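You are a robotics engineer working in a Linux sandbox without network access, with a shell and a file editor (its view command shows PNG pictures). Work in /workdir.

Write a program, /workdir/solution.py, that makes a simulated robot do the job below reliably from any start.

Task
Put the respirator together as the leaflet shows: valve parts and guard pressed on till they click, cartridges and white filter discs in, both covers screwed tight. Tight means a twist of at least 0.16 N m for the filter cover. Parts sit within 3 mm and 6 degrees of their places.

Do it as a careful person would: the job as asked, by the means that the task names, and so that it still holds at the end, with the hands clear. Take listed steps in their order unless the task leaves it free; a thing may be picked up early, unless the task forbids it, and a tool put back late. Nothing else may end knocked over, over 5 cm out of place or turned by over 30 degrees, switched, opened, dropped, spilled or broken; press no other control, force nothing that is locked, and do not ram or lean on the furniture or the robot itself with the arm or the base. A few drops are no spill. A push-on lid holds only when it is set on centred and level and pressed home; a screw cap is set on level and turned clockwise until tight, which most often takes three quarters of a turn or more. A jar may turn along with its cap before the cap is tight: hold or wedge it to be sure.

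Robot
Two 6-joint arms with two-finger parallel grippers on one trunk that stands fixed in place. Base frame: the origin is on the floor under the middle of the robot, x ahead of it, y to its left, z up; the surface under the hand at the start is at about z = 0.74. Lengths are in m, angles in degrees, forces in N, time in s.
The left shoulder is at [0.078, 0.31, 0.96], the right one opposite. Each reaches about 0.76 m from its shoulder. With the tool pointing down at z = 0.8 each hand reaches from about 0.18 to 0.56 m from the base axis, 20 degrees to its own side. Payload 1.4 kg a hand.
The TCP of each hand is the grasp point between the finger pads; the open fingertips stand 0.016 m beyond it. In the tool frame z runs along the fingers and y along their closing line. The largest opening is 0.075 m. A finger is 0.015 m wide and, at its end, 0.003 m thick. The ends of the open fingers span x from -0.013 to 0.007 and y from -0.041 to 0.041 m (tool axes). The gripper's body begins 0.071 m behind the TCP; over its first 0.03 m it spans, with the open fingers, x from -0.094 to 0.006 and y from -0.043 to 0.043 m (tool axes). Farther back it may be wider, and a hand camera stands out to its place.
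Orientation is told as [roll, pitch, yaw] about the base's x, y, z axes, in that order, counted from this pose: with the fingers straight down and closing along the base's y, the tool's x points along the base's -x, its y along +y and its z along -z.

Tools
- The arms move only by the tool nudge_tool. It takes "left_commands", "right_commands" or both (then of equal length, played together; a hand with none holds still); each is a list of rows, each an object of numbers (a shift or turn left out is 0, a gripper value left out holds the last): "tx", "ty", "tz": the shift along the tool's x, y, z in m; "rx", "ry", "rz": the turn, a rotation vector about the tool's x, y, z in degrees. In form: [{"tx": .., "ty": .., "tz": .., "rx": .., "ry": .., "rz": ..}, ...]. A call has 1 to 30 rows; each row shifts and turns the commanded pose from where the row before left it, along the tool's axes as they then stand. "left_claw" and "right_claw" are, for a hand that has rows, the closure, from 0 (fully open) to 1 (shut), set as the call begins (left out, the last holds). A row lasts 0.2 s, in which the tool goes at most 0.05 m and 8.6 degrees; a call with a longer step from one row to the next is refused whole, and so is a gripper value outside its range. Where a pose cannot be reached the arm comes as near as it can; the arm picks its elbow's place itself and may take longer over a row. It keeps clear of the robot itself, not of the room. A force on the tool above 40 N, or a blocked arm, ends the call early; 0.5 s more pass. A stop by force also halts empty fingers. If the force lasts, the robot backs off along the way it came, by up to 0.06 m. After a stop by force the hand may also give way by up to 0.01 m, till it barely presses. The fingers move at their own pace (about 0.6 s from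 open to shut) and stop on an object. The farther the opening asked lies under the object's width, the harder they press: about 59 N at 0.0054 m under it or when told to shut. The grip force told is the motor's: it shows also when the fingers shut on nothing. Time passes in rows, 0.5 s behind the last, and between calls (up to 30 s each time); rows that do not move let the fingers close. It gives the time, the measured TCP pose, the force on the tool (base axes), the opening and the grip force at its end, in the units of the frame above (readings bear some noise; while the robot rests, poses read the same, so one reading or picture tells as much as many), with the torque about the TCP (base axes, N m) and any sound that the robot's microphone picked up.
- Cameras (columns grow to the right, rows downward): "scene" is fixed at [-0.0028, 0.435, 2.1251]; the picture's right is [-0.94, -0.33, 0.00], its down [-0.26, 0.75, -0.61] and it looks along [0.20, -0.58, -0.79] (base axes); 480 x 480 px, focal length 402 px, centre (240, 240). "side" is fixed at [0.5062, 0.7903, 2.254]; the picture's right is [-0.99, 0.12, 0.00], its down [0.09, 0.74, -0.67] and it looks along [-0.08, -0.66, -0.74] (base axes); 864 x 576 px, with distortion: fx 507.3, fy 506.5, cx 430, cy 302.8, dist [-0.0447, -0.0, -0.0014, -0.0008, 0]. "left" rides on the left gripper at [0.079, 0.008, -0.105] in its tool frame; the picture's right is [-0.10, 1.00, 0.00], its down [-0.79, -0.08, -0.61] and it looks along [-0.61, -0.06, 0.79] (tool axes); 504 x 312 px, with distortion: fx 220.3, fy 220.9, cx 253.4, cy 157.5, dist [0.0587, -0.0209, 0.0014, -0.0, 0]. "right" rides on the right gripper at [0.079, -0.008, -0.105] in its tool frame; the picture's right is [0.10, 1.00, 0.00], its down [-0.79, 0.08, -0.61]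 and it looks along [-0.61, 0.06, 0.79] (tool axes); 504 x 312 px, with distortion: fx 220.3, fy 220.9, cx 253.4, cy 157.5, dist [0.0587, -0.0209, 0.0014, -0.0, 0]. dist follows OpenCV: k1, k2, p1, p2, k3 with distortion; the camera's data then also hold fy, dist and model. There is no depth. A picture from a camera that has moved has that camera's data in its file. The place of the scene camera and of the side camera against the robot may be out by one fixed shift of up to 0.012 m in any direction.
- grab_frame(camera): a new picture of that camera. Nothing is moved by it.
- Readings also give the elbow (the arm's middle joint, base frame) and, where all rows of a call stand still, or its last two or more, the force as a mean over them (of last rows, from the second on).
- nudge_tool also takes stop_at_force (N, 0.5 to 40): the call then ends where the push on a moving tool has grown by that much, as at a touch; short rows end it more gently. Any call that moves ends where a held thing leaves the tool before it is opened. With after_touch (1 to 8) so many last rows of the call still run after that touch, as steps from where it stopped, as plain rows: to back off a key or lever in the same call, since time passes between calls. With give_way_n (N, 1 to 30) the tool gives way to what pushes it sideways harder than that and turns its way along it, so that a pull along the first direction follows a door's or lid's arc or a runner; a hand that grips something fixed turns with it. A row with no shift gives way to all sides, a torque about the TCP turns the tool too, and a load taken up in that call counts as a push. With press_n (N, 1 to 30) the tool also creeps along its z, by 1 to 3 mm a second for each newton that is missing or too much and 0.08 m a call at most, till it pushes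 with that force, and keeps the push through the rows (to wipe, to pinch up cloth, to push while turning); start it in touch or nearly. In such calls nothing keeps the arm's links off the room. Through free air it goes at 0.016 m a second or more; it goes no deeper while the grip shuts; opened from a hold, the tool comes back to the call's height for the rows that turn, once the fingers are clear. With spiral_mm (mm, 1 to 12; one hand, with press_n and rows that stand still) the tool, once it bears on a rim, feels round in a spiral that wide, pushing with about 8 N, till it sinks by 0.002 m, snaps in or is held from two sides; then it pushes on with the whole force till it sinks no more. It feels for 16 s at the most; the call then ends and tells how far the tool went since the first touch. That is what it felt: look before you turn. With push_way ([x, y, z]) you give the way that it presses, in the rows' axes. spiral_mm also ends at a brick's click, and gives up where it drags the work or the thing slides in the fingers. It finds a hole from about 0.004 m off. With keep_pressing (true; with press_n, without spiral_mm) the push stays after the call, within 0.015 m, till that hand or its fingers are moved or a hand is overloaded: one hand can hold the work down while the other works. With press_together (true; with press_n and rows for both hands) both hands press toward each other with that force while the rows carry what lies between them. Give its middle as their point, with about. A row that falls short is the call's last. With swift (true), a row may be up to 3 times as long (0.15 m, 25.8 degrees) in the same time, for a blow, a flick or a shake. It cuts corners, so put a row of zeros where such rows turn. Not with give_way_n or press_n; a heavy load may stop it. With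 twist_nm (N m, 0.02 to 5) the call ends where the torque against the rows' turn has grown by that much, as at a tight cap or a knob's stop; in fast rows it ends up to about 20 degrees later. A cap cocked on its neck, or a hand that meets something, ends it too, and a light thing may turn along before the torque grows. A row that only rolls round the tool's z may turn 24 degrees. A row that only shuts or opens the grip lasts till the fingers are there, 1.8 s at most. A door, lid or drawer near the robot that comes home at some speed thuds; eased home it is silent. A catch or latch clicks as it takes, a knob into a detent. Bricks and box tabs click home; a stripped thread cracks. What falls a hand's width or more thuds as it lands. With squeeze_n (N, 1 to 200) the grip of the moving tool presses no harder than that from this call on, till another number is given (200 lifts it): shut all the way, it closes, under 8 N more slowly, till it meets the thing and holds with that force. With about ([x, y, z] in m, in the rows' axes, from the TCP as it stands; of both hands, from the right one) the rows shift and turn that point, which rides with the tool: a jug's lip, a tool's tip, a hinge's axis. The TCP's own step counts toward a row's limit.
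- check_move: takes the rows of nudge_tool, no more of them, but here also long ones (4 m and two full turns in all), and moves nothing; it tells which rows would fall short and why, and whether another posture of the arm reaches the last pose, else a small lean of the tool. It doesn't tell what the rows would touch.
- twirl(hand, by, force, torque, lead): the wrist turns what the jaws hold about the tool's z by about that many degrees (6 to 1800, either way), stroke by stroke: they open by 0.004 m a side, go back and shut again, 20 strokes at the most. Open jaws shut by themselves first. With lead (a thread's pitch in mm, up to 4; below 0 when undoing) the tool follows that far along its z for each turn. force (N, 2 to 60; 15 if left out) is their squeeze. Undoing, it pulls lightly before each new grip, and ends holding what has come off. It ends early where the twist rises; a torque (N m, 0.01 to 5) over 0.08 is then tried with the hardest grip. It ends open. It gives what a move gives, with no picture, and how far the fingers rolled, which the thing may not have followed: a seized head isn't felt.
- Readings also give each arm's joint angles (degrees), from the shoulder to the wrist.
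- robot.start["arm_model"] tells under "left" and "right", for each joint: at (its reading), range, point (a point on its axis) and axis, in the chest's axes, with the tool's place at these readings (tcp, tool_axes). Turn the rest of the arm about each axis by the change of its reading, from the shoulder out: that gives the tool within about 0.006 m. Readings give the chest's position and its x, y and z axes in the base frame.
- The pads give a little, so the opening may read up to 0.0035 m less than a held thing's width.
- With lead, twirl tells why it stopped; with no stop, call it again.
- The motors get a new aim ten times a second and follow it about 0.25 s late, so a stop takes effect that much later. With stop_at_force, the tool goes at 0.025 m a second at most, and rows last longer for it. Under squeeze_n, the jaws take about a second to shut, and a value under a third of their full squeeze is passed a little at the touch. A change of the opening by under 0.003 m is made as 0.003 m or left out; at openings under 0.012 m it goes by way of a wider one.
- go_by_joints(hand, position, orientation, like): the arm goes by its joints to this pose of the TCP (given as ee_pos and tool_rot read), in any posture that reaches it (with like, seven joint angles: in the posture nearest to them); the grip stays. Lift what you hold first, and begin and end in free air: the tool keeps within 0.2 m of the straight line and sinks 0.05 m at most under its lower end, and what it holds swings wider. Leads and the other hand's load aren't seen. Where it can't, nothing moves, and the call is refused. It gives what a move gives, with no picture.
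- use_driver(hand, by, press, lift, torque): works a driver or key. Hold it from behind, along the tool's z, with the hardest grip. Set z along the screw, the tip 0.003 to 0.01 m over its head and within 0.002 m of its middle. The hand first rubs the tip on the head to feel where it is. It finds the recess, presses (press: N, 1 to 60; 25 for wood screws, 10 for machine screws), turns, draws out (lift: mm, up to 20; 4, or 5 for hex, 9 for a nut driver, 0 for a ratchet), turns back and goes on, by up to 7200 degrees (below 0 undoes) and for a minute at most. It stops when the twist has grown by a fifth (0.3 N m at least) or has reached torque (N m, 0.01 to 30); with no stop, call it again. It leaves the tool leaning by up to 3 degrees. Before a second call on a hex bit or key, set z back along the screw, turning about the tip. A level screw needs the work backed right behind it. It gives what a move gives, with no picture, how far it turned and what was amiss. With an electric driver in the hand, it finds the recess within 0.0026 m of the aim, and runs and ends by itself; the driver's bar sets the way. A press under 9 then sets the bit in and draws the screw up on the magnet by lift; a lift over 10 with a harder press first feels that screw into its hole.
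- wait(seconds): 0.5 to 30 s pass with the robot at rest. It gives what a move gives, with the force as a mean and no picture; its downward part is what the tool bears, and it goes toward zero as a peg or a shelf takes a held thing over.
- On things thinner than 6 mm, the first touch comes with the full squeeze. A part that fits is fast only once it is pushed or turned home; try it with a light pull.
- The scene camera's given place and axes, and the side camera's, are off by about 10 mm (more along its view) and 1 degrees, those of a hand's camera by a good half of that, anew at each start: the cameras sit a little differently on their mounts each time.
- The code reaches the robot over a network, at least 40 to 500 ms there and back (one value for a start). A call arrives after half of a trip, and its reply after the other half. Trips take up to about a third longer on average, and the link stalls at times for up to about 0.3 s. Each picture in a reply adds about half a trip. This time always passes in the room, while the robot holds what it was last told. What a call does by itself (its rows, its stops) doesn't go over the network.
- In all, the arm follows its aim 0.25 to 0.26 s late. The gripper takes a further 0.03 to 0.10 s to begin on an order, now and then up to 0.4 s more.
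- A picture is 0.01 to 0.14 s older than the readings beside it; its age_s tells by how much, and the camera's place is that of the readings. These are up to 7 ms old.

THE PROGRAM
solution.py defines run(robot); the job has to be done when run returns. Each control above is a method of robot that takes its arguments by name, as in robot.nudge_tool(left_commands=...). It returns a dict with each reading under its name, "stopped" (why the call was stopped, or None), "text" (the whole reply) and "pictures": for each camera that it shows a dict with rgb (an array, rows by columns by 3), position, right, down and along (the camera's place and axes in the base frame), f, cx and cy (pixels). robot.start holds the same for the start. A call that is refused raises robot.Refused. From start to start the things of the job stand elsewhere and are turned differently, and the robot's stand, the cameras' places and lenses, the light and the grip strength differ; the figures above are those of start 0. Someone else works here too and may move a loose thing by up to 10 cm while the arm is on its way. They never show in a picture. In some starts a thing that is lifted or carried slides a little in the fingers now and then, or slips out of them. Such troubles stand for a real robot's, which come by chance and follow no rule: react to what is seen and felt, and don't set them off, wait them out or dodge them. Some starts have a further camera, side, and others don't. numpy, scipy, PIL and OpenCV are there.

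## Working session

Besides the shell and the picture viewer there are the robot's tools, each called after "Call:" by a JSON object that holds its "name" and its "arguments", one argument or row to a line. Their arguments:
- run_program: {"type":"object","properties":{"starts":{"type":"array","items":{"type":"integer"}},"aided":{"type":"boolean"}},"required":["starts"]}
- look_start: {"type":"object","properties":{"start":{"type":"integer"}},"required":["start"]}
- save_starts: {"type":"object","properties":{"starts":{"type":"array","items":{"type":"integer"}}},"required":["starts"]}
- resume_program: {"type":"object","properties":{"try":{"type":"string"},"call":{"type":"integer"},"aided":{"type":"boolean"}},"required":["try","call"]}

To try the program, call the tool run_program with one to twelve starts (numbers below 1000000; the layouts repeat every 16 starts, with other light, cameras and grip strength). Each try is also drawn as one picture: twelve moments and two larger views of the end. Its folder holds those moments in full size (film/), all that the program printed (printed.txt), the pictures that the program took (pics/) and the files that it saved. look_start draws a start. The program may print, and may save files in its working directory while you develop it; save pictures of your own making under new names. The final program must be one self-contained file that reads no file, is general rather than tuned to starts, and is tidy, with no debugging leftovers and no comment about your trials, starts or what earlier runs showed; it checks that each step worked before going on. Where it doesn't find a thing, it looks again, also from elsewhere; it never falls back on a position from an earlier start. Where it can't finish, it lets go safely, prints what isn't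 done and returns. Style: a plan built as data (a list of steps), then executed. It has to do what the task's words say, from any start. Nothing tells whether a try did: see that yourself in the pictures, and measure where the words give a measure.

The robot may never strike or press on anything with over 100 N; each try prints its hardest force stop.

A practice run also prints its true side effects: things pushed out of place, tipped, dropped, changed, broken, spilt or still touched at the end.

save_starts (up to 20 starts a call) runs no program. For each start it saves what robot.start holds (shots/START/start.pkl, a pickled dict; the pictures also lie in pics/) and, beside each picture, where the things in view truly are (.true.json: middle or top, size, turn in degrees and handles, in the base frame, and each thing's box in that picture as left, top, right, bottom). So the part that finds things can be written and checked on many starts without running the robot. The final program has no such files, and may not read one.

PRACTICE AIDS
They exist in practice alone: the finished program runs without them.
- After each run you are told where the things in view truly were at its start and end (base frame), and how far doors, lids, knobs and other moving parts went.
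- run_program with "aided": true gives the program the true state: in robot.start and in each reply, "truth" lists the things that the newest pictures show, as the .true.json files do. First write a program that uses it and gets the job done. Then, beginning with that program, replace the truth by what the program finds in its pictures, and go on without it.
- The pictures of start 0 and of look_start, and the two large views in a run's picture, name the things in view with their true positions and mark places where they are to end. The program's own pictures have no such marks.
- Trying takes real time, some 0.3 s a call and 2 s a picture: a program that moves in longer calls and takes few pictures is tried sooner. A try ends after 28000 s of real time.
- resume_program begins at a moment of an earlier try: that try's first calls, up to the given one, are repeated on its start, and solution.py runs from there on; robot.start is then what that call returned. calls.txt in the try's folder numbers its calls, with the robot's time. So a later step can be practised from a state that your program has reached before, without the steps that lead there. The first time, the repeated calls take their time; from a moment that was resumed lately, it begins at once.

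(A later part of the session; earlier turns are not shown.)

```bash
cd /workdir; cat src/a_geom.py src/b_shapes.py
```

```text
"""Puts the respirator together as its leaflet shows.

The hand cameras find the parts by colour and pattern and measure them by fitting
their outlines. One Kalman filter holds the parts' poses together with the errors of
the arms and cameras, so each picture also tells where the fingers truly are.
The job is the list PLAN at the end of this file; run() works through it.
"""
from collections import namedtuple
from itertools import product

import cv2
import numpy as np
from scipy.ndimage import gaussian_filter1d
from scipy.spatial import cKDTree
from scipy.spatial.transform import Rotation

MM = 0.001
DEG = np.pi / 180
UP = np.array([0.0, 0.0, 1.0])
HANDS = ("left", "right")
SIDE = {"left": 1, "right": -1}
OTHER = {"left": "right", "right": "left"}


# ---------------------------------------------------------------- poses

def norm(v):
    return float(np.linalg.norm(v))


def skew(v):
    return np.array([[0, -v[2], v[1]], [v[2], 0, -v[0]], [-v[1], v[0], 0]])


def rot(v):
    """The rotation matrix of a rotation vector."""
    angle = norm(v)
    if angle < 1e-12:
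        return np.eye(3)
    k = skew(np.asarray(v) / angle)
    return np.eye(3) + np.sin(angle) * k + (1 - np.cos(angle)) * k @ k


def rotvec(matrix):
    return Rotation.from_matrix(matrix).as_rotvec()


def turn_onto(a, b):
    """The least rotation that takes the unit vector a to the unit vector b."""
    axis = np.cross(a, b)
    return rot(axis / max(norm(axis), 1e-12) * np.arctan2(norm(axis), a @ b))


class Pose:
    """A rigid motion: a rotation R, then a shift t."""

    def __init__(self, t=(0, 0, 0), R=None):
        self.t = np.array(t, float)
        self.R = np.eye(3) if R is None else R

    def __matmul__(self, other):
        return Pose(self.t + self.R @ other.t, self.R @ other.R)

    def __call__(self, points):
        return np.asarray(points) @ self.R.T + self.t

    def inv(self):
        return Pose(-self.R.T @ self.t, self.R.T)

    def shifted(self, shift):
        return Pose(self.t + shift, self.R)

    def nudged(self, step):
        """Shifted by step[:3] and turned about its own origin by step[3:]."""
        return Pose(self.t + step[:3], rot(step[3:]) @ self.R)

    def step_to(self, other):
        return np.r_[other.t - self.t, rotvec(other.R @ self.R.T)]


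POINTING_DOWN = np.diag([-1.0, 1.0, -1.0])


def tool_axes(heading, lean):
    """Fingers down, leaning by 'lean' toward the compass direction 'heading'."""
    return rot(UP * heading) @ rot([0, -lean, 0]) @ POINTING_DOWN


# ---------------------------------------------------------------- the arms' geometry

JOINT_ZERO = np.array([0, 0, 90, 0, 90, 0]) * DEG
JOINT_LOW = np.array([-148, -88, 2, -88, 2, -118]) * DEG
JOINT_HIGH = np.array([173, 118, 175, 88, 178, 118]) * DEG
JOINT_POINTS = np.array([[0.06, 0, 0], [0.08, 0, 0], [0.08, 0, 0.264],
                         [0.325, 0, 0.324], [0.399, 0, 0.324], [0.4343, 0, 0.324]])
TCP_AT_ZERO = Pose([0.5653, 0, 0.28], np.array([[0.0, 0, 1], [0, 1, 0], [-1, 0, 0]]))
UPPER_ARM = 0.264
FOREARM = np.hypot(0.245, 0.06)
FOREARM_SLANT = np.arctan2(0.06, 0.245)


def arm_base(hand):
    return np.array([0, 0.3 * SIDE[hand], 0.96])


def forward(hand, q):
    """The tool's pose, its Jacobian and the joints' places at the joint angles q."""
    s = SIDE[hand]
    axes = np.array([[0, 0, -s], [0, 1, 0], [0, 1, 0], [0, 1, 0], [0, 0, s], [-s, 0, 0]], float)
    link = Pose(arm_base(hand))
    points, ways = [], []
    for point, axis, angle in zip(JOINT_POINTS, axes, q - JOINT_ZERO):
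        points.append(link(point))
        ways.append(link.R @ axis)
        turn = rot(axis * angle)
        link = link @ Pose(point - turn @ point, turn)
    tool = link @ TCP_AT_ZERO
    points, ways = np.array(points), np.array(ways)
    return tool, np.vstack([np.cross(ways, tool.t - points).T, ways.T]), points


def inverse(hand, tool):
    """The joint angles (elbow up) for a tool pose, and how much stretch the arm has left."""
    s = SIDE[hand]
    flange = tool @ TCP_AT_ZERO.inv()
    wrist = flange(JOINT_POINTS[4]) - arm_base(hand) - JOINT_POINTS[0]
    azimuth = np.arctan2(wrist[1], wrist[0])
    axes = rot(-UP * azimuth) @ flange.R
    pitch = np.arctan2(-axes[2, 0], axes[0, 0])
    swing = np.arcsin(np.clip(axes[1, 0], -1, 1))
    roll = np.arctan2(-axes[1, 2], axes[1, 1])
    out = np.hypot(wrist[0], wrist[1]) - 0.02 - 0.074 * np.cos(pitch)
    up = wrist[2] + 0.074 * np.sin(pitch)
    span = np.hypot(out, up)
    bend = np.arccos(np.clip((span ** 2 - UPPER_ARM ** 2 - FOREARM ** 2) / (2 * UPPER_ARM * FOREARM), -1, 1))
    shoulder = np.arctan2(out, up) - np.arctan2(FOREARM * np.sin(bend), UPPER_ARM + FOREARM * np.cos(bend))
    elbow = bend - np.pi / 2 + FOREARM_SLANT
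    q = np.array([-s * azimuth, shoulder, elbow, pitch - shoulder - elbow, s * swing, -s * roll])
    return q + JOINT_ZERO, UPPER_ARM + FOREARM - span


def read_pose(reply, hand):
    turn = Rotation.from_euler("xyz", reply[hand + "_tool_rot"], degrees=True).as_matrix()
    return Pose(reply[hand + "_ee_pos"], turn @ POINTING_DOWN)



# ---------------------------------------------------------------- the things' shapes

TABLE_Z, BOARD_Z, STAND_Z = 0.740, 0.748, 0.7565
BOARD_HALF = np.array([0.15, 0.33])
BOARD_STANDS = (((-0.095, 0.075), 0.021), ((-0.05, 0.265), 0.02), ((-0.05, -0.265), 0.02))   # places and radii
LEAFLET_LEAN = 34 * DEG
BODY_FRONT, BODY_TOP = 0.17, 0.853
BODY_DECK = np.array([*product(np.linspace(-0.1, BODY_FRONT, 18), np.linspace(-0.45, 0.45, 46), [BODY_TOP])])

# Each stuff with the mix of red, green and blue that falls off at its border.
# Where two stuffs meet, the one listed first tells what to look for.
DARK = (-0.33, -0.33, -0.33)
STUFFS = {"b": (-1, 0, 1),        # blue
          "o": (1, -1, 0),        # orange
          "t": (-1, 0.5, 0.5),    # teal
          "r": DARK,              # the cartridge's rings and the seat's holes
          "c": (0.6, -0.5, -0.6),  # the cartridge's brown band
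          "w": (-0.35, 0, 0.95),  # white, and bright metal
          "n": DARK,              # inside the facepiece's tubes
          "k": DARK,              # black
          "d": (-1, 0, 0.5),      # the facepiece's grey dome
          "x": (0, 0, 0)}         # anything else
ELSE = len(STUFFS) - 1
CONTRAST = np.array(list(STUFFS.values()), np.float32)


class Lathe:
    """A turned solid. Its profile lists (radius, height) in mm, with a stuff for each stretch;
    'rims' are the corners and 'walls' the stretches that show as outlines; 'fine' rims show only from near."""

    def __init__(self, profile, stuffs, rims=(), walls=(), at=(0, 0, 0), stretch=1.0, fine=()):
        self.profile = np.array(profile, float) * MM
        self.stuffs = np.array([list(STUFFS).index(s) for s in stuffs])
        self.rims, self.walls, self.fine = list(rims), walls, list(fine)
        self.at = np.array(at, float) * MM
        self.scale = np.array([1, stretch, 1])
        self.r0, self.z0 = self.profile[:-1].T
        run, rise = np.diff(self.profile, axis=0).T
        self.rise = np.where(rise == 0, 1e-6, rise)
        self.slope = run / self.rise

    def hit(self, eye, rays):
        """How far along each ray it is met first, and the stuff there."""
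        c, d = (eye - self.at) / self.scale, rays / self.scale
        radius, growth = self.r0 + self.slope * (c[2] - self.z0), self.slope * d[:, 2:]
        a = (d[:, :2] ** 2).sum(1, keepdims=True) - growth ** 2
        b = d[:, :2] @ c[:2, None] - radius * growth
        with np.errstate(all="ignore"):
            root = np.sqrt(b ** 2 - a * (c[:2] @ c[:2] - radius ** 2))
            t = np.stack([(-b - root) / a, (root - b) / a])
            share = (c[2] + t * d[:, 2:] - self.z0) / self.rise
            t = np.where((t > 0) & (share >= 0) & (share <= 1), t, np.inf).min(0)
        return t.min(1), self.stuffs[t.argmin(1)]

    def outline(self, eye, spacing):
        """Points on its rims and silhouettes as seen from the eye, with their tangents."""
        points, tangents = [np.zeros((0, 3))], [np.zeros((0, 3))]
        near = spacing < 5 * MM * np.sqrt(abs(eye[2]) / norm(eye))
        for radius, z in self.profile[self.rims + self.fine if near else self.rims]:
            a = np.linspace(0, 2 * np.pi, int(np.clip(2 * np.pi * radius / spacing, 10, 72)), False)
            points.append(np.c_[radius * np.cos(a), radius * np.sin(a), z + 0 * a])
            tangents.append(np.c_[-np.sin(a), np.cos(a), 0 * a])
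        c = eye - self.at
        for i in self.walls:
            cosine = (self.r0[i] + self.slope[i] * (c[2] - self.z0[i])) / max(np.hypot(c[0], c[1]), 1e-6)
            count = int(np.clip(abs(self.rise[i]) / spacing, 1, 12))
            up = (np.arange(count) + 0.5) / count * self.rise[i]
            for side in (1, -1) if abs(cosine) < 1 else ():
                a = np.arctan2(c[1], c[0]) + side * np.arccos(cosine)
                along = np.array([self.slope[i] * np.cos(a), self.slope[i] * np.sin(a), 1])
                points.append([self.r0[i] * np.cos(a), self.r0[i] * np.sin(a), self.z0[i]] + np.outer(up, along))
                tangents.append(np.tile(along, (count, 1)))
        return np.vstack(points) + self.at, np.vstack(tangents)


def valve_disc(radius, stuff):
    return [Lathe([(0, 11.4), (6.3, 11.4), (6.3, 0.8), (radius, 0.8), (radius, 0), (0, 0)], stuff * 5, [1, 3, 4], [1])]


def drum(radius, low, high, stuffs):
    return [Lathe([(0, high), (radius, high), (radius, low), (0, low)], stuffs, [1, 2], [1])]


def mound(radius, height, at, stretch):
    a = np.array([90, 60, 35, 15, 0]) * DEG
    profile = np.c_[radius * np.cos(a), height * np.sin(a)].tolist() + [(radius, -at[2])]
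    return Lathe(profile, "ddddd", at=at, stretch=stretch)


CUP_AT = [np.array([48.0, 10.3, 78.0]), np.array([-48.0, 10.3, 78.0])]
PORT_AT = np.array([0, -51.7, 56.6])
PORT, CUPS = ("port",), ("first cup", "second cup")
SITES = {site: at * [MM, MM, 0] for site, at in zip(PORT + CUPS, [PORT_AT] + CUP_AT)}
RUBBER, KNOB = ("orange", "blue"), 12.6 * MM
RING_RADII = (5, 10, 15, 20, 24.45)
SHAPES = {
    "facepiece": [Lathe([(0, -26), (30.6, -26), (30.6, 0), (31.2, 0), (31.2, -26.2), (27, -26.3), (15, -58)],
                        "nnkkkk", [2, 3, 4], [3], at) for at in CUP_AT]
    + [Lathe([(0, -7), (12.6, -7), (12.6, 0), (16.2, 0), (16.2, -6.4), (19.5, -6.4), (19.5, -25), (19.5, -45)],
             "nnkkkkk", [2, 3, 5], [3, 5], PORT_AT),
       mound(56.4, 35.3, (0, -15.5, 13.5), 0.93), mound(38.4, 56.8, (0, 15.8, 1.6), 1.42)],
    "seat": [Lathe([(0, 22), (2.7, 22), (2.7, 14), (15.1, 14), (15.1, 5), (11.5, 5), (11.5, 0), (0, 0)],
                   "w" * 7, [3, 4, 6], [3, 5])]
    + [Lathe([(0, 14.05), (2.8, 14.05)], "r", [1], at=(8.5 * np.cos(a), 8.5 * np.sin(a), 0))
       for a in np.arange(6) * 60 * DEG],
    "orange": valve_disc(13.5, "o"),
    "guard": drum(19.65, 0, 32.6, "kkk"),
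    "blue": valve_disc(15.9, "b"),
    "cartridge": [Lathe([(0, 26)] + [(r + d, 26) for r in RING_RADII for d in (-1, 1)]
                        + [(28.5, 26), (28.9, 24.2), (28.9, 2), (28.9, 0), (0, 0)],
                        "wr" * 5 + "wwcwx", range(11, 14), [12], fine=range(3, 11))],
    "white": drum(28.2, -0.9, 3.2, "www"),
    "cover": [Lathe([(0, 30.1), (25.3, 30.1), (25.3, 32.5), (33.8, 32.5), (34.9, 28), (34.9, 0), (31.5, 0)],
                    "xttttt", [1, 2, 3, 5], [4])],
}
RADIUS = {"facepiece": 0.085, "seat": 0.015, "orange": 0.0135, "guard": 0.02, "blue": 0.016,
          "cartridge": 0.029, "white": 0.0285, "cover": 0.035}
HEIGHT = {"facepiece": 0.078, "seat": 0.022, "orange": 0.012, "guard": 0.034, "blue": 0.012,
          "cartridge": 0.026, "white": 0.006, "cover": 0.033}
# Discs that cover the facepiece seen from above: centre and radius in mm, and whether it stands on them.
FOOTPRINT = [((0, -13, 0), 56, True), ((0, 35, 0), 36, True), (PORT_AT, 20, False)] + [(at, 35, False) for at in CUP_AT]
NAMES = {"facepiece": "facepiece", "seat": "valve seat", "orange": "orange valve disc", "guard": "valve guard",
         "blue": "blue valve disc", "cartridge": "cartridge", "white": "white filter disc", "cover": "filter cover"}

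# The right hand's two fingers in mm, with y counted outward from the finger's inner face:
# the edges that its camera sees, and the other corners.
FINGER_EDGES = np.array([
    [[-30.14, 0.25, -13.63], [-7.53, -0.04, 13.23], [3.88, 0.17, 14.04], [5.58, 2.04, 13.04],
     [4.61, 7.58, -13.64], [4.44, 19.8, -42.6]],
    [[-26.88, 0.38, -10.78], [-6.53, -0.04, 13.73], [5.0, 0.05, 14.33], [5.84, 1.87, 13.45],
     [6.6, 6.54, -14.96], [7.72, 17.55, -43.87]]])
FINGER_BACK = np.array([[-59, 0, -47], [-59, 10, -47], [6, 0, -66], [6, 24, -66], [6, 22, -48], [-59, 0, -66]])


def finger_points(hand, which, opening, corners):
    """Corners of a finger in the tool's frame."""
    points = np.array(corners) * MM + [0, opening / 2, 0]
    return points * [1, (1 - 2 * which) * SIDE[hand], 1]


def box(low, high):
    return np.array([[x, y, z] for x in (low[0], high[0]) for y in (low[1], high[1]) for z in (low[2], high[2])]) * MM


def hand_hulls(hand, opening):
    """Convex lumps that make up a hand, in the tool's frame: fingers, carriage, rail, motor and camera."""
    lumps = []
    for which, edges in enumerate(FINGER_EDGES):
        lumps.append(finger_points(hand, which, opening, np.vstack([edges[:5], [[6, 0, -14]]])))
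        lumps.append(finger_points(hand, which, opening, np.vstack([edges[[0, 4, 5]], [[6, 0, -14]], FINGER_BACK])))
    half = opening / 2 / MM + 26
    return lumps + [box((-88, -half, -75), (6, half, -47)), box((-94, -43, -101), (6, 43, -66)),
                    box((-74, -30, -170), (-14, 30, -101)), box((66, -24, -133), (101, 24, -100))]


def filled(lump, steps=5):
    """Points all over a convex lump."""
    i, j = np.triu_indices(len(lump), 1)
    shares = np.arange(1, steps)[:, None, None] / steps
    return np.vstack([lump, (lump[i] * shares + lump[j] * (1 - shares)).reshape(-1, 3)])
```

```bash
cd /workdir; cat src/c_filter.py src/d_sight.py
```

```text
# ---------------------------------------------------------------- what is known, and how well

JOINT_PLAY = np.array([0.15, 0, 0, 0, 0.08, 0.06]) * DEG
JOINT_DOUBT = np.array([1.5, 3, 3, 3, 1.5, 4]) * DEG


def doubt(shift_mm, turn_deg):
    """Six standard deviations; each argument is one number or three."""
    return np.r_[np.ones(3) * shift_mm * MM, np.ones(3) * turn_deg * DEG]


DRIFT = doubt(1.2, 0.2)


def camera_mount(hand):
    s = -SIDE[hand]
    axes = np.array([[0.098 * s, 0.995, 0], [-0.787, 0.077 * s, -0.612], [-0.609, 0.060 * s, 0.791]])
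    return Pose([0.079, -0.008 * s, -0.105], Rotation.from_matrix(axes.T).as_matrix())


def carried(jacobian, offset):
    """The Jacobian of a frame that rides at this offset on another."""
    return np.vstack([jacobian[:3] - skew(offset) @ jacobian[3:], jacobian[3:]])


def turned(R, jacobian):
    return np.vstack([R @ jacobian[:3], R @ jacobian[3:]])


class Frame:
    """Something whose pose against its parent (None: the base) is estimated."""

    def __init__(self, belief, pose, sigmas, parent=None):
        self.belief, self.local, self.parent = belief, pose, parent
        self.slot = belief.enrol(self, sigmas)

    def correct(self, step):
        self.local = self.local.nudged(step)

    @property
    def pose(self):
        return self.parent.pose @ self.local if self.parent else self.local

    def locate(self):
        """Its pose in the base frame, and how that changes with the filter's state."""
        base, jacobian = self.parent.locate() if self.parent else (Pose(), self.belief.blank())
        pose = base @ self.local
        jacobian = carried(jacobian, pose.t - base.t)
        jacobian[:, self.slot] += turned(base.R, np.eye(6))
        return pose, jacobian

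    def against(self, frame):
        """The same in another frame's axes."""
        pose, jacobian = self.locate()
        if frame is None:
            return pose, jacobian
        base, other = frame.locate()
        return base.inv() @ pose, turned(base.R.T, jacobian - carried(other, pose.t - base.t))

    def spread(self, frame=None):
        jacobian = self.against(frame)[1]
        return jacobian @ self.belief.cov @ jacobian.T

    def hand_to(self, parent):
        """From now on it rides on another parent."""
        self.local, jacobian = self.against(parent)
        self.parent = parent
        change = np.eye(len(self.belief.cov))
        change[self.slot] = jacobian
        self.belief.cov = change @ self.belief.cov @ change.T

    def loosen(self, sigmas):
        """It may have moved by about this much along its parent's axes."""
        self.belief.cov[self.slot, self.slot] += np.diag(sigmas ** 2)

    def restart(self, pose, sigmas, parent=None):
        self.local, self.parent = pose, parent
        self.belief.cov[self.slot, :] = self.belief.cov[:, self.slot] = 0
        self.loosen(sigmas)


class Tool(Frame):
    """Where a hand truly is: its joints' readings, their offsets, their play and a slow drift."""

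    def __init__(self, belief, hand, q):
        self.belief, self.hand, self.parent = belief, hand, None
        self.slot = belief.enrol(self, np.r_[JOINT_DOUBT, DRIFT])
        self.q, self.play, self.error = q, np.zeros(6), np.zeros(12)
        self.opening = 0.075
        self.camera = Frame(belief, camera_mount(hand), doubt(5, 0.6), self)

    def correct(self, step):
        self.error = self.error + step

    @property
    def pose(self):
        return forward(self.hand, self.q + self.error[:6] - self.play)[0].nudged(self.error[6:])

    def locate(self):
        pose, by_joint, _ = forward(self.hand, self.q + self.error[:6] - self.play)
        jacobian = self.belief.blank()
        jacobian[:, self.slot] = np.hstack([by_joint, np.eye(6)])
        return pose.nudged(self.error[6:]), jacobian

    def loosen(self, sigmas):
        self.belief.cov[self.slot, self.slot] += np.diag(np.r_[np.zeros(6), sigmas ** 2])

    def moved_to(self, q):
        kept = np.exp(-norm(q - self.q) / 0.8)
        self.play = np.clip(self.play + q - self.q, -JOINT_PLAY, JOINT_PLAY)
        self.q = q
        drift = slice(self.slot.start + 6, self.slot.stop)
        self.error[6:] *= kept
        self.belief.cov[drift, :] *= kept
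        self.belief.cov[:, drift] *= kept
        self.loosen(DRIFT * np.sqrt(1 - kept ** 2))

    def joints_for(self, pose):
        """What the joints read when the hand is truly at this pose, and the stretch left."""
        q, stretch = inverse(self.hand, pose.nudged(-self.error[6:]))
        return q - self.error[:6] + self.play, stretch


class Part(Frame):
    """A part of the respirator; its frame lies in the middle of its foot."""

    def __init__(self, belief, kind):
        super().__init__(belief, Pose(), np.zeros(6))
        self.kind = kind
        self.seen = 0       # in how many pictures since it was found; 0 while its place is unknown
        self.missed = 0     # in how many pictures in a row it should have shown, and did not
        self.site = None    # where on the facepiece it has been fitted
        self.firm = False   # whether it is done with, and counts as a piece of the facepiece
        self.turned = 0.0   # how far it has been screwed on
        self.tight = False
        self.fumbled = []   # the hand, heading and lean of each grip on it that has failed

    @property
    def middle(self):
        return self.pose(UP * HEIGHT[self.kind] / 2)

    @property
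    def squash(self):
        """The matrix by which the fingers flatten it."""
        if self.kind not in RUBBER or not isinstance(self.parent, Tool):
            return np.eye(3)
        closing = self.local.R[1]
        return np.eye(3) - np.clip(1 - self.parent.opening / KNOB, 0, 0.8) * np.outer(closing, closing)


class Belief:
    """An extended Kalman filter over all frames."""

    def __init__(self):
        self.cov = np.zeros((0, 0))
        self.frames = []

    @property
    def parts(self):
        """The parts whose places are known."""
        return [frame for frame in self.frames if isinstance(frame, Part) and frame.seen]

    def snapshot(self):
        return self.cov.copy(), [dict(vars(frame)) for frame in self.frames]

    def restore(self, snapshot):
        self.cov = snapshot[0].copy()
        for frame, state in zip(self.frames, snapshot[1]):
            vars(frame).update(state)

    def blank(self):
        return np.zeros((6, len(self.cov)))

    def enrol(self, frame, sigmas):
        slot = slice(len(self.cov), len(self.cov) + len(sigmas))
        self.cov = np.pad(self.cov, (0, len(sigmas)))
        self.cov[slot, slot] = np.diag(sigmas ** 2)
        self.frames.append(frame)
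        return slot

    def observe(self, thing, frame, pose, rows, values=0.0):
        """Takes in that rows @ (the step from 'pose' to the thing's pose in the frame) = values, give or take 1."""
        total = np.zeros(len(self.cov))
        for _ in range(2):
            now, jacobian = thing.against(frame)
            H = rows @ jacobian
            gain = np.linalg.solve(H @ self.cov @ H.T + np.eye(len(H)), H @ self.cov).T
            step = gain @ (values - rows @ pose.step_to(now) + H @ total) - total
            for each in self.frames:
                each.correct(step[each.slot])
            total += step
        rest = np.eye(len(self.cov)) - gain @ H
        self.cov = rest @ self.cov @ rest.T + gain @ gain.T

# ---------------------------------------------------------------- measuring in pictures

def sample(image, pixels, how=cv2.INTER_LINEAR):
    return cv2.remap(image, pixels.astype(np.float32), None, how, borderMode=cv2.BORDER_REPLICATE)


class View:
    """One picture of a hand camera."""

    def __init__(self, tool, picture, tools):
        self.tool, self.camera, self.belief = tool, tool.camera, tool.belief
        self.rgb = picture["rgb"].astype(np.float32)
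        self.size = np.array(self.rgb.shape[1::-1])
        self.focal = np.array([picture["f"], picture.get("fy", picture["f"])])
        self.centre = np.array([picture["cx"], picture["cy"]]) - 0.5
        self.dist = np.array(picture.get("dist", np.zeros(5)), float)
        self.tools, self.q = tools, tool.q
        self.blind = np.zeros(self.rgb.shape[:2], np.uint8)
        self.found = {}     # for each thing, which points of its outline were found

    @property
    def eye(self):
        """Where the camera was, by what is known of the arm now."""
        return forward(self.tool.hand, self.q + self.tool.error[:6])[0] @ self.camera.local

    def project(self, points):
        """Pixels of points given in the camera's frame."""
        x, y = np.moveaxis(points[..., :2] / np.maximum(points[..., 2:], 0.004), -1, 0)
        k1, k2, p1, p2, k3 = self.dist
        r = np.minimum(x * x + y * y, 2.2)
        scale = 1 + r * (k1 + r * (k2 + r * k3)) + np.clip(2 * (p1 * y + p2 * x), -0.02, 0.02)
        return np.stack([x * scale + p2 * r, y * scale + p1 * r], -1) * self.focal + self.centre

    def rays(self, pixels):
        """Directions in the camera's frame."""
        rays = np.c_[(pixels - self.centre) / self.focal, np.ones(len(pixels))]
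        for _ in range(4):
            rays[:, :2] += (pixels - self.project(rays)) / self.focal
        return rays

    def flow(self, pose, points):
        """Pixels of a thing's points, and how they move with a step of its pose in the camera's frame."""
        pixels = self.project(pose(points))
        moves = [self.project(pose.nudged(step * 1e-5)(points)) - pixels for step in np.eye(6)]
        return pixels, np.stack(moves, -1) * 1e5

    def mask_hands(self):
        """Blinds the picture where a hand, the other arm or the robot's body is in the way."""
        self.blind[:] = 0
        to_camera, clouds = self.camera.pose.inv(), [BODY_DECK]
        for tool in self.tools:
            lumps = hand_hulls(tool.hand, tool.opening)
            if tool is self.tool:
                lumps = map(tool.pose, lumps[:4] + [box((-94, -62, -130), (7, 62, -60))])
            else:
                joints = forward(tool.hand, tool.q + tool.error[:6])[2]
                cube = box((-35,) * 3, (35,) * 3)
                lumps = [*map(tool.pose, lumps + [box((-10, -30, -150), (100, 30, -85))]),
                         *(np.vstack([joints[i] + cube, joints[j] + cube]) for i, j in ((1, 2), (2, 3), (3, 5)))]
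            clouds += [filled(lump, 6) for lump in lumps]
        for points in map(to_camera, clouds):
            points = points[points[:, 2] > 0.008]
            if len(points) > 2:
                cv2.fillConvexPoly(self.blind, cv2.convexHull(self.project(points).round().astype(np.int32)), 1)
        self.blind[[0, -1]] = self.blind[:, [0, -1]] = 1
        self.blind = cv2.dilate(self.blind, np.ones((7, 7), np.uint8))

    def open_at(self, pixels):
        return sample(self.blind, pixels.reshape(len(pixels), -1, 2), cv2.INTER_NEAREST).reshape(pixels.shape[:-1]) == 0

    def cast(self, rays, own=None, own_pose=None):
        """For rays in the camera's frame: how far they go, what stuff they meet and whether it is the own part's."""
        far, stuff, mine = np.full(len(rays), np.inf), np.full(len(rays), ELSE), np.zeros(len(rays), bool)
        units = rays / np.linalg.norm(rays, axis=1, keepdims=True)
        to_camera = self.camera.pose.inv()
        for part in self.belief.parts:
            riding = part.firm and part.parent is own
            pose = own_pose if part is own else own_pose @ part.local if riding else to_camera @ part.pose
            middle = pose(UP * HEIGHT[part.kind] / 2)
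            near = np.flatnonzero(middle @ middle - (units @ middle) ** 2 < RADIUS[part.kind] ** 2 * 1.2
                                  + HEIGHT[part.kind] ** 2 / 4)
            unsquash = np.linalg.inv(part.squash)
            for lathe in SHAPES[part.kind] if len(near) else ():
                t, met = lathe.hit(pose.inv().t @ unsquash, rays[near] @ pose.R @ unsquash)
                first = t < far[near]
                far[near[first]], stuff[near[first]], mine[near[first]] = t[first], met[first], part is own or riding
        return far, stuff, mine

    def normals(self, pose, points, tangents):
        along = self.project(pose(points + 1e-5 * tangents)) - self.project(pose(points))
        return along[:, ::-1] * [1, -1] / np.maximum(np.linalg.norm(along, axis=1, keepdims=True), 1e-12)

    def outline(self, part, pose):
        """The borders of a part that should show at this pose in the camera's frame: their points,
        their normals in the picture, pointing away from the telling stuff, and that stuff."""
        spacing = 3 * max(pose.t[2], 0.08) / self.focal[0]
        points, tangents = [], []
        for piece in [part] + [each for each in self.belief.parts if each.firm and each.parent is part]:
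            local = Pose() if piece is part else piece.local
            for lathe in SHAPES[piece.kind]:
                places, ways = lathe.outline(np.linalg.solve(piece.squash, (pose @ local).inv().t), spacing)
                points.append(local(places @ piece.squash))
                tangents.append(ways @ piece.squash @ local.R.T)
        points, tangents = np.vstack(points), np.vstack(tangents)
        pixels, normals = self.project(pose(points)), self.normals(pose, points, tangents)
        inside = (pose(points)[:, 2] > 0.02) & (np.abs(pixels - self.centre) < self.size / 2 + 20).all(1)
        points, pixels, normals = points[inside], pixels[inside], normals[inside]
        if not len(points):
            return points, normals, np.zeros(0, int)
        rays = np.vstack([pose(points), self.rays(pixels - 0.3 * normals), self.rays(pixels + 0.3 * normals)])
        far, stuff, mine = (each.reshape(3, -1) for each in self.cast(rays, part, pose))
        behind = stuff[1] < stuff[2]
        shown = (far[0] > 0.992) & (stuff[1] != stuff[2]) & (mine[1] | mine[2])
        return points[shown], np.where(behind[:, None], normals, -normals)[shown], stuff[1:].min(0)[shown]

    def snap(self, pose, spread, points, normals, stuffs):
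        """The step, among those that the spread allows, which lays an outline best onto the picture."""
        some = slice(None, None, 1 + len(points) // 90)
        points, normals, stuffs = points[some], normals[some], stuffs[some]
        pixels, flow = self.flow(pose, points)
        root = np.linalg.cholesky(spread + 1e-12 * np.eye(6))
        _, sizes, modes = np.linalg.svd((flow @ root).reshape(-1, 6) / np.sqrt(len(points)), full_matrices=False)
        steps, sizes = root @ modes[:4].T / sizes[:4], sizes[:4]
        best, reach = np.zeros(4), np.minimum(3.5 * sizes, 45)
        while reach.max() > 1.6:
            pitch = 1.0
            while np.prod(2 * (reach // pitch) + 1) > 2500:
                pitch *= 1.2
            grid = np.meshgrid(*[np.arange(-(r // pitch), r // pitch + 1) * pitch for r in reach])
            tries = best + np.stack(grid, -1).reshape(-1, 4)
            places = pixels + np.einsum("nij,hj->hni", flow @ steps, tries)
            soft = cv2.GaussianBlur(self.rgb, (0, 0), 0.6 * pitch)
            aside = normals * max(1.2, 0.8 * pitch)
            fall = ((sample(soft, places - aside) - sample(soft, places + aside)) * CONTRAST[stuffs]).sum(-1)
            score = (np.tanh(fall / 20) * self.open_at(places)).mean(1) - 0.004 * ((tries / sizes) ** 2).sum(1)
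            best, reach = tries[score.argmax()], np.minimum(reach, 1.5 * pitch)
        return steps @ best

    def borders(self, pixels, normals, stuffs, reach):
        """How far along each normal the nearest fitting border lies, and how strong it is."""
        offsets = np.arange(-reach - 1.5, reach + 1.6, 0.25)
        places = pixels[:, None] + offsets[:, None] * normals[:, None]
        profile = (sample(self.rgb, places, cv2.INTER_CUBIC) * CONTRAST[stuffs][:, None]).sum(-1)
        fall = -4 * gaussian_filter1d(profile, 2.5, axis=1, order=1, mode="nearest")[:, 5:-5]
        before, at, after = fall[:, :-2], fall[:, 1:-1], fall[:, 2:]
        offsets = offsets[6:-6]
        score = np.where((at > before) & (at >= after), at, 0) * np.exp(-0.5 * (offsets / reach) ** 2)
        pick = np.arange(len(score)), score.argmax(1)
        bend = np.minimum(before[pick] - 2 * at[pick] + after[pick], -1e-6)
        found = offsets[pick[1]] + np.clip(0.125 * (before[pick] - after[pick]) / bend, -0.2, 0.2)
        return found, np.where(score[pick] > 2, at[pick], 0)

    def fit(self, thing, outline, sigmas=None, least=None, count=0):
        """Lays an outline onto the picture and tells the filter if enough of it is found: the more,
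        the less sure its place was. Returns whether it was, or None where too little of it is in sight.
        With sigmas, it is sought only that far from its place; least and count are the share and the
        number of its points that must be found."""
        prior = thing.against(self.camera)[0]
        if sigmas is None:
            spread = thing.spread(self.camera)
        else:
            root = turned(self.camera.pose.R.T, np.diag(sigmas))
            spread = root @ root.T
        points, normals, stuffs = outline(prior)
        if len(points) < 10 or self.open_at(self.project(prior(points))).sum() < 10:
            return None
        flow = self.flow(prior, points)[1].reshape(-1, 6)
        unsure = np.sqrt(np.mean(np.sum(flow @ spread * flow, 1)))
        least = least or np.interp(unsure, [1.5, 5], [0.5, 0.6] if len(points) > 150 else [0.55, 0.72])
        step = self.snap(prior, spread, points, normals, stuffs)
        points, normals, stuffs = outline(prior.nudged(step))
        if len(points) < 10:
            return None
        certainty = np.linalg.inv(spread + 1e-12 * np.eye(6))
        for reach in (3, 2.5, 1.75, 1.5):
            pose = prior.nudged(step)
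            pixels, flow = self.flow(pose, points)
            offsets, strength = self.borders(pixels, normals, stuffs, reach)
            shown = self.open_at(pixels)
            # Besides the pose, each stuff may look a little too wide, and the whole a little shifted.
            slack = np.c_[(stuffs[:, None] == np.unique(stuffs)) * 0.35, normals * 0.2]
            rows = np.c_[np.einsum("ni,nij->nj", normals, flow), slack]
            weights = shown * np.clip(strength / 12, 0, 1) ** 2 / 0.45 ** 2 / (1 + (offsets / (0.35 * reach)) ** 2)
            A, b = rows.T * weights @ rows, rows.T * weights @ offsets
            through = A[:6, 6:] @ np.linalg.inv(A[6:, 6:] + np.eye(slack.shape[1]))
            A, b = A[:6, :6] - through @ A[6:, :6], b[:6] - through @ b[6:]
            step = step + np.linalg.solve(A + certainty, b - certainty @ step)
        if shown.sum() < max(10, 0.25 * len(shown)):
            return None
        found = self.found[thing] = ((strength > 2.5) & (np.abs(offsets) < 1.1))[shown]
        if step @ certainty @ step > 45 or found.mean() < least or found.sum() < count:
            return False
        sizes, ways = np.linalg.eigh(A)
        sizes = np.sqrt(np.maximum(sizes, 1e-3))
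        self.belief.observe(thing, self.camera, pose, (ways * sizes).T, ways.T @ b / sizes)
        return True

    def measure(self, part, *demands, **more):
        return self.fit(part, lambda pose: self.outline(part, pose), *demands, **more)

    def measure_fingers(self):
        """The empty, open fingers tell how the camera sits on its hand."""
        tool = self.tool
        stations = np.r_[np.linspace(0.05, 0.95, 14), 1.2, 1.5, 1.8, 2.5, np.linspace(3.08, 3.9, 8), np.linspace(4.1, 4.9, 12)]
        points, tangents = [], []
        for which, edges in enumerate(FINGER_EDGES):
            corners = finger_points(tool.hand, which, tool.opening, edges)
            along = np.diff(corners, axis=0)[stations.astype(int)]
            points.append(corners[stations.astype(int)] + along * (stations % 1)[:, None])
            tangents.append(along * (1 - 2 * which) * SIDE[tool.hand])
        points, tangents = np.vstack(points), np.vstack(tangents)
        black = np.full(len(points), list(STUFFS).index("k"))
        self.blind[:] = 0
        self.fit(tool, lambda pose: (points, self.normals(pose, points, tangents), black))
        self.mask_hands()
```

```bash
cd /workdir; cat src/e_find.py src/f_move.py
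```

```text
# ---------------------------------------------------------------- finding things in pictures

CELL = 2 * MM
GRID_X, GRID_Y = 0.1 + np.arange(350) * CELL, -0.6 + np.arange(600) * CELL
GRID = np.dstack(np.meshgrid(GRID_X, GRID_Y, indexing="ij"))
COMPASS = np.c_[np.cos(np.arange(16) * np.pi / 8), np.sin(np.arange(16) * np.pi / 8)]
# How a round thing stands out: the mix of log red, green and blue that is higher on it and by how much,
# the radii that show this colour, a radius just outside, and the heights of its top and its foot (mm).
LOOKS = {"blue": ((-0.3, -0.7, 1), 0.4, (0, 10), 20, 3, 0),
         "orange": ((1, -1, 0), 0.25, (0, 8), 18, 3, 0),
         "cover": ((-1, 1, 0), 0.5, (29,), 40, 32, 0),
         "white": ((0, 0, 1), 0.3, (0, 12, 23), 34, 3, -3),
         "seat": ((0, 0, 1), 0.2, (3, 13), 20, 14, 0),
         "guard": ((-0.3, -0.4, -0.3), 0.4, (0, 16), 25, 33, 0),
         "cup": ((-1, 0, 0), 0.5, (14, 26), 37, 0, -34),
         "port": ((-1, 0, 0), 0.4, (6, 13), 24, 0, -20)}


def moved(image, offset):
    """A map whose cells hold what lies at this offset from them."""
    shift = np.float32([[1, 0, -offset[1] / CELL], [0, 1, -offset[0] / CELL]])
    return cv2.warpAffine(image, shift, image.shape[::-1], flags=cv2.INTER_NEAREST, borderValue=np.nan)


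class Overhead:
    """A view laid flat, to search it for things that stand upright."""

    def __init__(self, view):
        self.view, self.eye = view, view.eye
        self.logs = np.log(view.rgb + 10)

    def flat(self, image, z, zoom=1):
        """The image on the plane at height z; not a number where it does not show that."""
        points = self.eye.inv()(np.insert(GRID[2::5, 2::5], 2, z, axis=2))
        pixels = cv2.resize(self.view.project(points).astype(np.float32), None, fx=5 * zoom, fy=5 * zoom)
        depth = cv2.resize(points[..., 2].astype(np.float32), None, fx=5 * zoom, fy=5 * zoom)
        hidden = (sample(self.view.blind, pixels, cv2.INTER_NEAREST) > 0) | (depth < 0.05) | (depth > 0.5)
        return np.where(hidden, np.float32("nan"), sample(image, pixels))

    def rings(self, z):
        """How much the picture looks like circles within circles round each cell."""
        grey = self.flat(self.logs.mean(2), z, 2)
        slope = cv2.Sobel(grey, -1, 0, 1) + 1j * cv2.Sobel(grey, -1, 1, 0)
        with np.errstate(invalid="ignore"):
            grain = np.nan_to_num(slope ** 2 / (np.abs(slope) ** 2 + 0.15 ** 2))
        offsets = np.arange(-13, 14)[:, None] + 1j * np.arange(-13, 14)
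        kernel = (np.abs(np.abs(offsets) - 7.5) < 5) * np.exp(2j * np.angle(offsets))
        return sum(cv2.filter2D(cv2.resize(part(grain), None, fx=0.5, fy=0.5, interpolation=cv2.INTER_AREA), -1, part(kernel))
                   for part in (np.real, np.imag)) / np.abs(kernel).sum()

    def facing(self, way):
        """For each cell, the cosine between a compass direction and the way to the camera."""
        toward = self.eye.t[:2] - GRID
        return toward @ way / np.maximum(np.linalg.norm(toward, axis=2), MM)

    def band(self, z):
        """How much of a cartridge's brown band shows on the near side of each cell."""
        top, wall, floor = (self.flat(self.logs @ np.float32([1, -1, 0]), z + up * MM) for up in (26, 13, 0))
        total, count = 0, 0
        for way in COMPASS:
            rise = moved(wall, way * 29 * MM) - np.maximum(moved(top, way * 18 * MM), moved(floor, way * 38 * MM))
            near = (self.facing(way) > 0.45) & np.isfinite(rise)
            total, count = total + np.where(near, np.clip(rise / 0.1, 0, 1), 0), count + near
        return cv2.GaussianBlur(total / np.maximum(count, 5), (0, 0), 1)

    def likeness(self, kind, z):
        """For each cell, from 0 to about 1: how much it looks as if such a thing stood there with its foot at z."""
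        if kind == "cartridge":
            return np.maximum(self.rings(z + HEIGHT[kind]) / 0.6, self.band(z))
        mix, step, inner, outer, top, foot = LOOKS[kind]
        colour = self.logs @ np.float32(mix)
        upper, lower = self.flat(colour, z + top * MM), self.flat(colour, z + foot * MM)
        total, count = 0, 0
        for way in COMPASS * MM:
            inside = np.min([moved(upper, way * radius) for radius in inner], 0)
            rise = inside - np.where(self.facing(way) > 0, moved(lower, way * outer), moved(upper, way * outer))
            total, count = total + np.nan_to_num(np.clip(rise / step, 0, 1)), count + np.isfinite(rise)
        return cv2.GaussianBlur(total / np.maximum(count, 14), (0, 0), 1)

    def places(self, kind):
        """The likeliest poses of a loose part."""
        z = BOARD_Z + (0.005 if kind == "white" else -0.001)
        score = self.likeness(kind, z)
        peaks = (score >= 0.72) & (score == cv2.dilate(score, np.ones((21, 21))))
        return [Pose([*place, z]) for place in GRID[peaks][np.argsort(-score[peaks])[:4]]]

    def facepiece_places(self, tops):
        """The likeliest pose of the facepiece, given for each site what shows there and at what height."""
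        maps = {top: self.likeness(top[0], BOARD_Z + top[1]) for top in set(tops.values())}
        best, places = 0.6, []
        for yaw in np.arange(0, 360, 5) * DEG:
            turn = rot(UP * yaw)
            scores = np.nan_to_num([moved(maps[top], turn @ SITES[site]) for site, top in tops.items()])
            score = (scores.sum(0) + scores.min(0)) / 4
            if score.max() > best:
                best, places = score.max(), [Pose([*GRID.reshape(-1, 2)[score.argmax()], BOARD_Z], turn)]
        return places


def find_furniture(views):
    """From the survey's views: the board's pose, and a height map of all that stays in its place."""
    stack = np.array([[each.flat(each.logs[..., colour].copy(), BOARD_Z) for colour in range(3)]
                      for each in map(Overhead, views)])
    red, green, blue = np.ma.median(np.ma.masked_invalid(stack), axis=0).filled(0)
    wood, best = np.clip(red - blue, *np.percentile((red - blue)[red > 0], [25, 85])), -np.inf
    offsets = np.dstack(np.meshgrid(np.arange(-125, 126), np.arange(-195, 196), indexing="ij")) * CELL
    for yaw in np.arange(-12, 12.1, 0.5) * DEG:
        turn = rot(UP * yaw)
        beyond = (np.abs(offsets @ turn[:2, :2]) - BOARD_HALF).max(2)
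        kernel = np.float32(np.where(beyond < 0, 1 + 3 * (beyond > -0.02), -4 * (beyond < 0.02)))
        score = cv2.filter2D(wood - np.median(wood), -1, kernel, borderType=cv2.BORDER_CONSTANT)
        if score.max() > best:
            best, board = score.max(), Pose([*GRID.reshape(-1, 2)[score.argmax()], BOARD_Z], turn)

    local = (GRID - board.t[:2]) @ board.R[:2, :2]
    on_board = (np.abs(local) < BOARD_HALF).all(2)
    heights = np.where(on_board, BOARD_Z, TABLE_Z)
    for place, radius in BOARD_STANDS:
        heights[np.linalg.norm(local - place, axis=2) < radius] = STAND_Z
    heights[GRID_X < BODY_FRONT] = BODY_TOP

    behind = (local[..., 0] > BOARD_HALF[0] + 0.004) & (np.abs(local[..., 1]) < 0.35)
    paper = cv2.morphologyEx(np.uint8(behind & (blue > np.median(green[on_board]) - 0.08)), cv2.MORPH_OPEN, np.ones((5, 25)))
    x, y = local[(paper > 0) if paper.sum() > 1500 else behind].T
    foot = np.percentile(x, 0.5)
    ends = np.percentile(y[x < foot + 0.03], [0, 100]) + [-0.01, 0.01]
    slope = np.clip((local[..., 0] - foot) / np.tan(LEAFLET_LEAN), 0, 0.27)
    leaflet = TABLE_Z + slope * (local[..., 1] > ends[0]) * (local[..., 1] < ends[1])
    return board, np.float32(np.maximum(heights, leaflet))

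# ---------------------------------------------------------------- moving

ROW_KEYS = ("tx", "ty", "tz", "rx", "ry", "rz")
JOINT_LAG = np.array([0.28, 0.85, 0.4, 0.38, 0.38, 0.33]) * DEG   # how far a joint trails its command
JOINT_SAG = np.array([0, 0.14, 0.08, 0.04, 0, 0]) * DEG
JOINT_STIFFNESS = np.array([80, 80, 80, 10, 10, 10.0])   # N m a radian
SHOULDER, WRIST = [1], [3, 4]                            # the joints that stick the least
FULL_OPENING = 0.075
HOVER_Z = 0.91


class Trouble(Exception):
    """A step did not work out."""


def row(start, move):
    return dict(zip(ROW_KEYS, np.r_[move[:3] @ start.R, move[3:] @ start.R / DEG].tolist()))


class Arm:
    """Drives one arm. Poses given to it are true ones; 'command' is in terms of the readings."""

    def __init__(self, scene, hand):
        self.scene, self.hand = scene, hand
        self.command, self.command_known = read_pose(scene.reply, hand), False
        self.tool = Tool(scene.belief, hand, inverse(hand, self.command)[0])
        self.pivot = (arm_base(hand) + JOINT_POINTS[0])[:2]
        self.bias = np.zeros(6)         # what the last small turns of the joints fell short by
        self.held = None
        self.release = FULL_OPENING     # the opening that frees what it works on

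    def reading(self, name):
        return self.scene.reply[f"{self.hand}_{name}"]

    def bearing(self, point):
        x, y = point[:2] - self.pivot
        return np.arctan2(y, x)

    def distance(self, points):
        return np.linalg.norm(points[..., :2] - self.pivot, axis=-1)

    def slack(self, pose):
        """By how many degrees a pose is within reach."""
        q, stretch = self.tool.joints_for(pose)
        return min((q - JOINT_LOW).min() / DEG, (JOINT_HIGH - q).min() / DEG, stretch / MM - 3)

    def raised(self, pose, z=HOVER_Z):
        """A pose at no less than this height, leaning outward as much as it must to be in reach."""
        tries = [Pose([*pose.t[:2], max(pose.t[2], z)], rot(rot(UP * self.bearing(pose.t)) @ [0, -lean, 0]) @ pose.R)
                 for lean in np.arange(0, 25, 2) * DEG]
        return next((each for each in tries if self.slack(each) > 1.5), max(tries, key=self.slack))

    def over(self, pose, point, place):
        """The pose with a point of the hand at this place, from which shoulder and wrist alone lead to the given one."""
        q = inverse(self.hand, pose)[0]
        for _ in range(3):
            now, jacobian, _ = forward(self.hand, q)
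            levers = carried(jacobian, now.R @ point)[:3, SHOULDER + WRIST]
            q[SHOULDER + WRIST] += np.linalg.solve(levers, place - now(point))
        return self.raised(forward(self.hand, q)[0], 0)

    def clears_body(self, *poses):
        """Whether the robot's own check lets the hand go down through these poses, with the other arm out of the way."""
        self.scene.park(self.scene.arms[OTHER[self.hand]])
        path = [forward(self.hand, self.tool.joints_for(pose)[0])[0] for pose in (self.raised(poses[-1]), *poses)]
        rows = [row(start, start.step_to(goal)) for start, goal in zip([self.command] + path, path)]
        return "no clear posture" not in self.scene.robot.check_move(**{self.hand + "_commands": rows})["text"]

    def send(self, commands=(), still=4, opening=None, pace=1.0, may_stop=False, **options):
        """Runs the command through these poses and lets the arm swing out; returns why the robot stopped,
        if it did and may."""
        rows = []
        for goal in commands:
            move = self.command.step_to(goal)
            count = int(np.ceil(max(norm(move[:3]) / 0.04 / pace, norm(move[3:]) / (7.5 * DEG) / pace, 1)))
            for _ in range(count):
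                rows.append(row(self.command, move / count))
                self.command = self.command.nudged(move / count)
        rows += [{}] * still
        if opening is not None:
            options[self.hand + "_claw"] = float(np.clip(1 - opening / FULL_OPENING, 0, 1))
        self.bias = np.zeros(6)
        for first in range(0, len(rows), 30):
            self.scene.call("nudge_tool", **{self.hand + "_commands": rows[first:first + 30]}, **options)
            why = self.halted(may_stop)
            if why:
                return why
        return None

    def send_exactly(self, command, may_stop=False):
        """Gives a command near the last one to the joints themselves; rows leave it some millimetres open."""
        turn = Rotation.from_matrix(command.R @ POINTING_DOWN).as_euler("xyz", degrees=True)
        like = np.insert(inverse(self.hand, command)[0] / DEG, 2, 0)
        try:
            self.scene.call("go_by_joints", hand=self.hand, position=command.t.tolist(), orientation=turn.tolist(),
                            like=like.tolist())
        except self.scene.robot.Refused:
            return self.send([command], may_stop=may_stop)
        self.command, self.command_known = command, True
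        return self.halted(may_stop)

    def halted(self, may_stop):
        """Why the last move ended early, if it did."""
        reply = self.scene.reply
        why = reply["stopped"] or next((key for key in reply if "out of reach" in key), None)
        if why:
            for arm in self.scene.arms.values() if reply["stopped"] else [self]:
                arm.command, arm.command_known = read_pose(reply, arm.hand), "now the measured one" in why
            if not may_stop:
                raise Trouble(f"the {self.hand} arm stopped: {why}")
        return why

    def aim(self, q, before):
        """The command under which the joints, coming from 'before', come to rest at q."""
        lag = JOINT_LAG * np.sign(q - before) * np.interp(np.abs(q - before) / DEG, [0.05, 0.06, 0.45], [0, 0.6, 1])
        return forward(self.hand, np.clip(q + lag - JOINT_SAG + self.bias, JOINT_LOW, JOINT_HIGH))[0]

    def line(self, pose, **options):
        """Straight to a pose."""
        if self.slack(pose) < -1:
            raise Trouble(f"the {self.hand} arm does not reach")
        return self.send([self.aim(self.tool.joints_for(pose)[0], self.tool.q)], **options)

    def rise(self, z=HOVER_Z, pace=0.6):
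        """Straight up; in free air the robot's command is then set anew if it is in doubt."""
        now = self.tool.pose
        if now.t[2] < z - 0.012:
            steps = [self.raised(now, height) for height in (min(now.t[2] + 0.03, z), z)]
            self.send([self.aim(self.tool.joints_for(pose)[0], self.tool.q) for pose in steps], pace=pace)
        lag = inverse(self.hand, self.command)[0] - self.tool.q
        if not self.command_known or np.abs(lag[[0, 4, 5]]).max() > 1.5 * DEG:
            self.relax()

    def travel(self, pose, z=HOVER_Z, **options):
        """Up to a safe height and over to above a pose, with all joints starting and stopping gently."""
        self.rise(z)
        start, goal = self.tool.q, self.tool.joints_for(self.raised(pose, z))[0]
        if np.abs(goal - start).max() > 2 * DEG or options:
            shares = np.sin(np.linspace(0, np.pi / 2, int(np.abs(goal - start).max() / (4.5 * DEG)) + 4)[1:-1]) ** 2
            path = [forward(self.hand, start + (goal - start) * share)[0] for share in shares]
            self.send(path + [self.aim(goal, start)], **options)

    def miss(self, pose, point):
        """By how much a point of the hand is off the place that it has at the given pose."""
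        return pose(point) - self.tool.pose(point)

    def levers(self, point):
        """How a point of the hand moves with each joint."""
        now, jacobian, _ = forward(self.hand, self.tool.q)
        return carried(jacobian, now.R @ point)[:3]

    def turns_to(self, pose, point, joints, axes=np.eye(3)):
        """The turns of these joints that bring a point of the hand to its place at the pose, along these axes."""
        turns = np.zeros(6)
        turns[joints] = np.linalg.pinv(axes @ self.levers(point)[:, joints]) @ axes @ self.miss(pose, point)
        return turns

    def turn_joints(self, turns, point):
        """Turns joints by small angles, a few millimetres of the hand's way at a time."""
        start = self.tool.q
        goals = np.linspace(start, start + turns, int(norm(self.levers(point) @ turns) / (6 * MM)) + 2)[1:]
        for goal in goals:
            self.send_exactly(self.aim(goal, start))
        self.bias = np.clip(self.bias + 0.3 * (goals[-1] - self.tool.q), -JOINT_LAG, JOINT_LAG)

    def trim(self, pose, point, within=0.5 * MM, over=1.2 * MM, tries=8):
        """Brings a point of the hand to its place at the pose, over a short way and with little force;
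        it may stay 'over' too high and 2 mm too low."""
        for _ in range(tries):
            miss = self.miss(pose, point)
            if not -over < miss[2] < 2 * MM:
                self.turn_joints(self.turns_to(pose, point, SHOULDER + WRIST), point)
            elif norm(miss[:2]) > within:
                self.turn_joints(self.turns_to(pose, point, WRIST, np.eye(3)[:2]), point)
        return self.miss(pose, point)

    def line_up(self, pose, point, within=0.4 * MM, axes=None):
        """Turns the wrist until the shoulder alone would swing a point of the hand to its place at the pose,
        or until it is there along these axes. Tells whether it was so from the first."""
        for count in range(6):
            turns = self.turns_to(pose, point, SHOULDER + WRIST) if axes is None else self.turns_to(pose, point, WRIST, axes)
            turns[SHOULDER] = 0
            if norm(self.levers(point) @ turns) < within:
                break
            self.turn_joints(turns, point)
        return count == 0

    def sink(self, pose, point):
        """Swings a point of the hand down to its height at the pose. The shoulder moves in jerks, so it moves alone."""
        for _ in range(3):
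            if self.miss(pose, point)[2] < -MM:
                self.turn_joints(self.turns_to(pose, point, SHOULDER, UP[None]), point)

    def pushing(self, q, point, force):
        """The command under which the arm, held up at q, pushes with this force at a point of the hand."""
        now, jacobian, _ = forward(self.hand, q + self.tool.error[:6])
        torques = force @ carried(jacobian, now.R @ point)[:3]
        return forward(self.hand, np.clip(q - JOINT_SAG + torques / JOINT_STIFFNESS, JOINT_LOW, JOINT_HIGH))[0]

    def relax(self):
        """Stops pushing."""
        self.bias = np.zeros(6)
        self.send_exactly(self.aim(self.tool.q, self.tool.q), may_stop=True)
```

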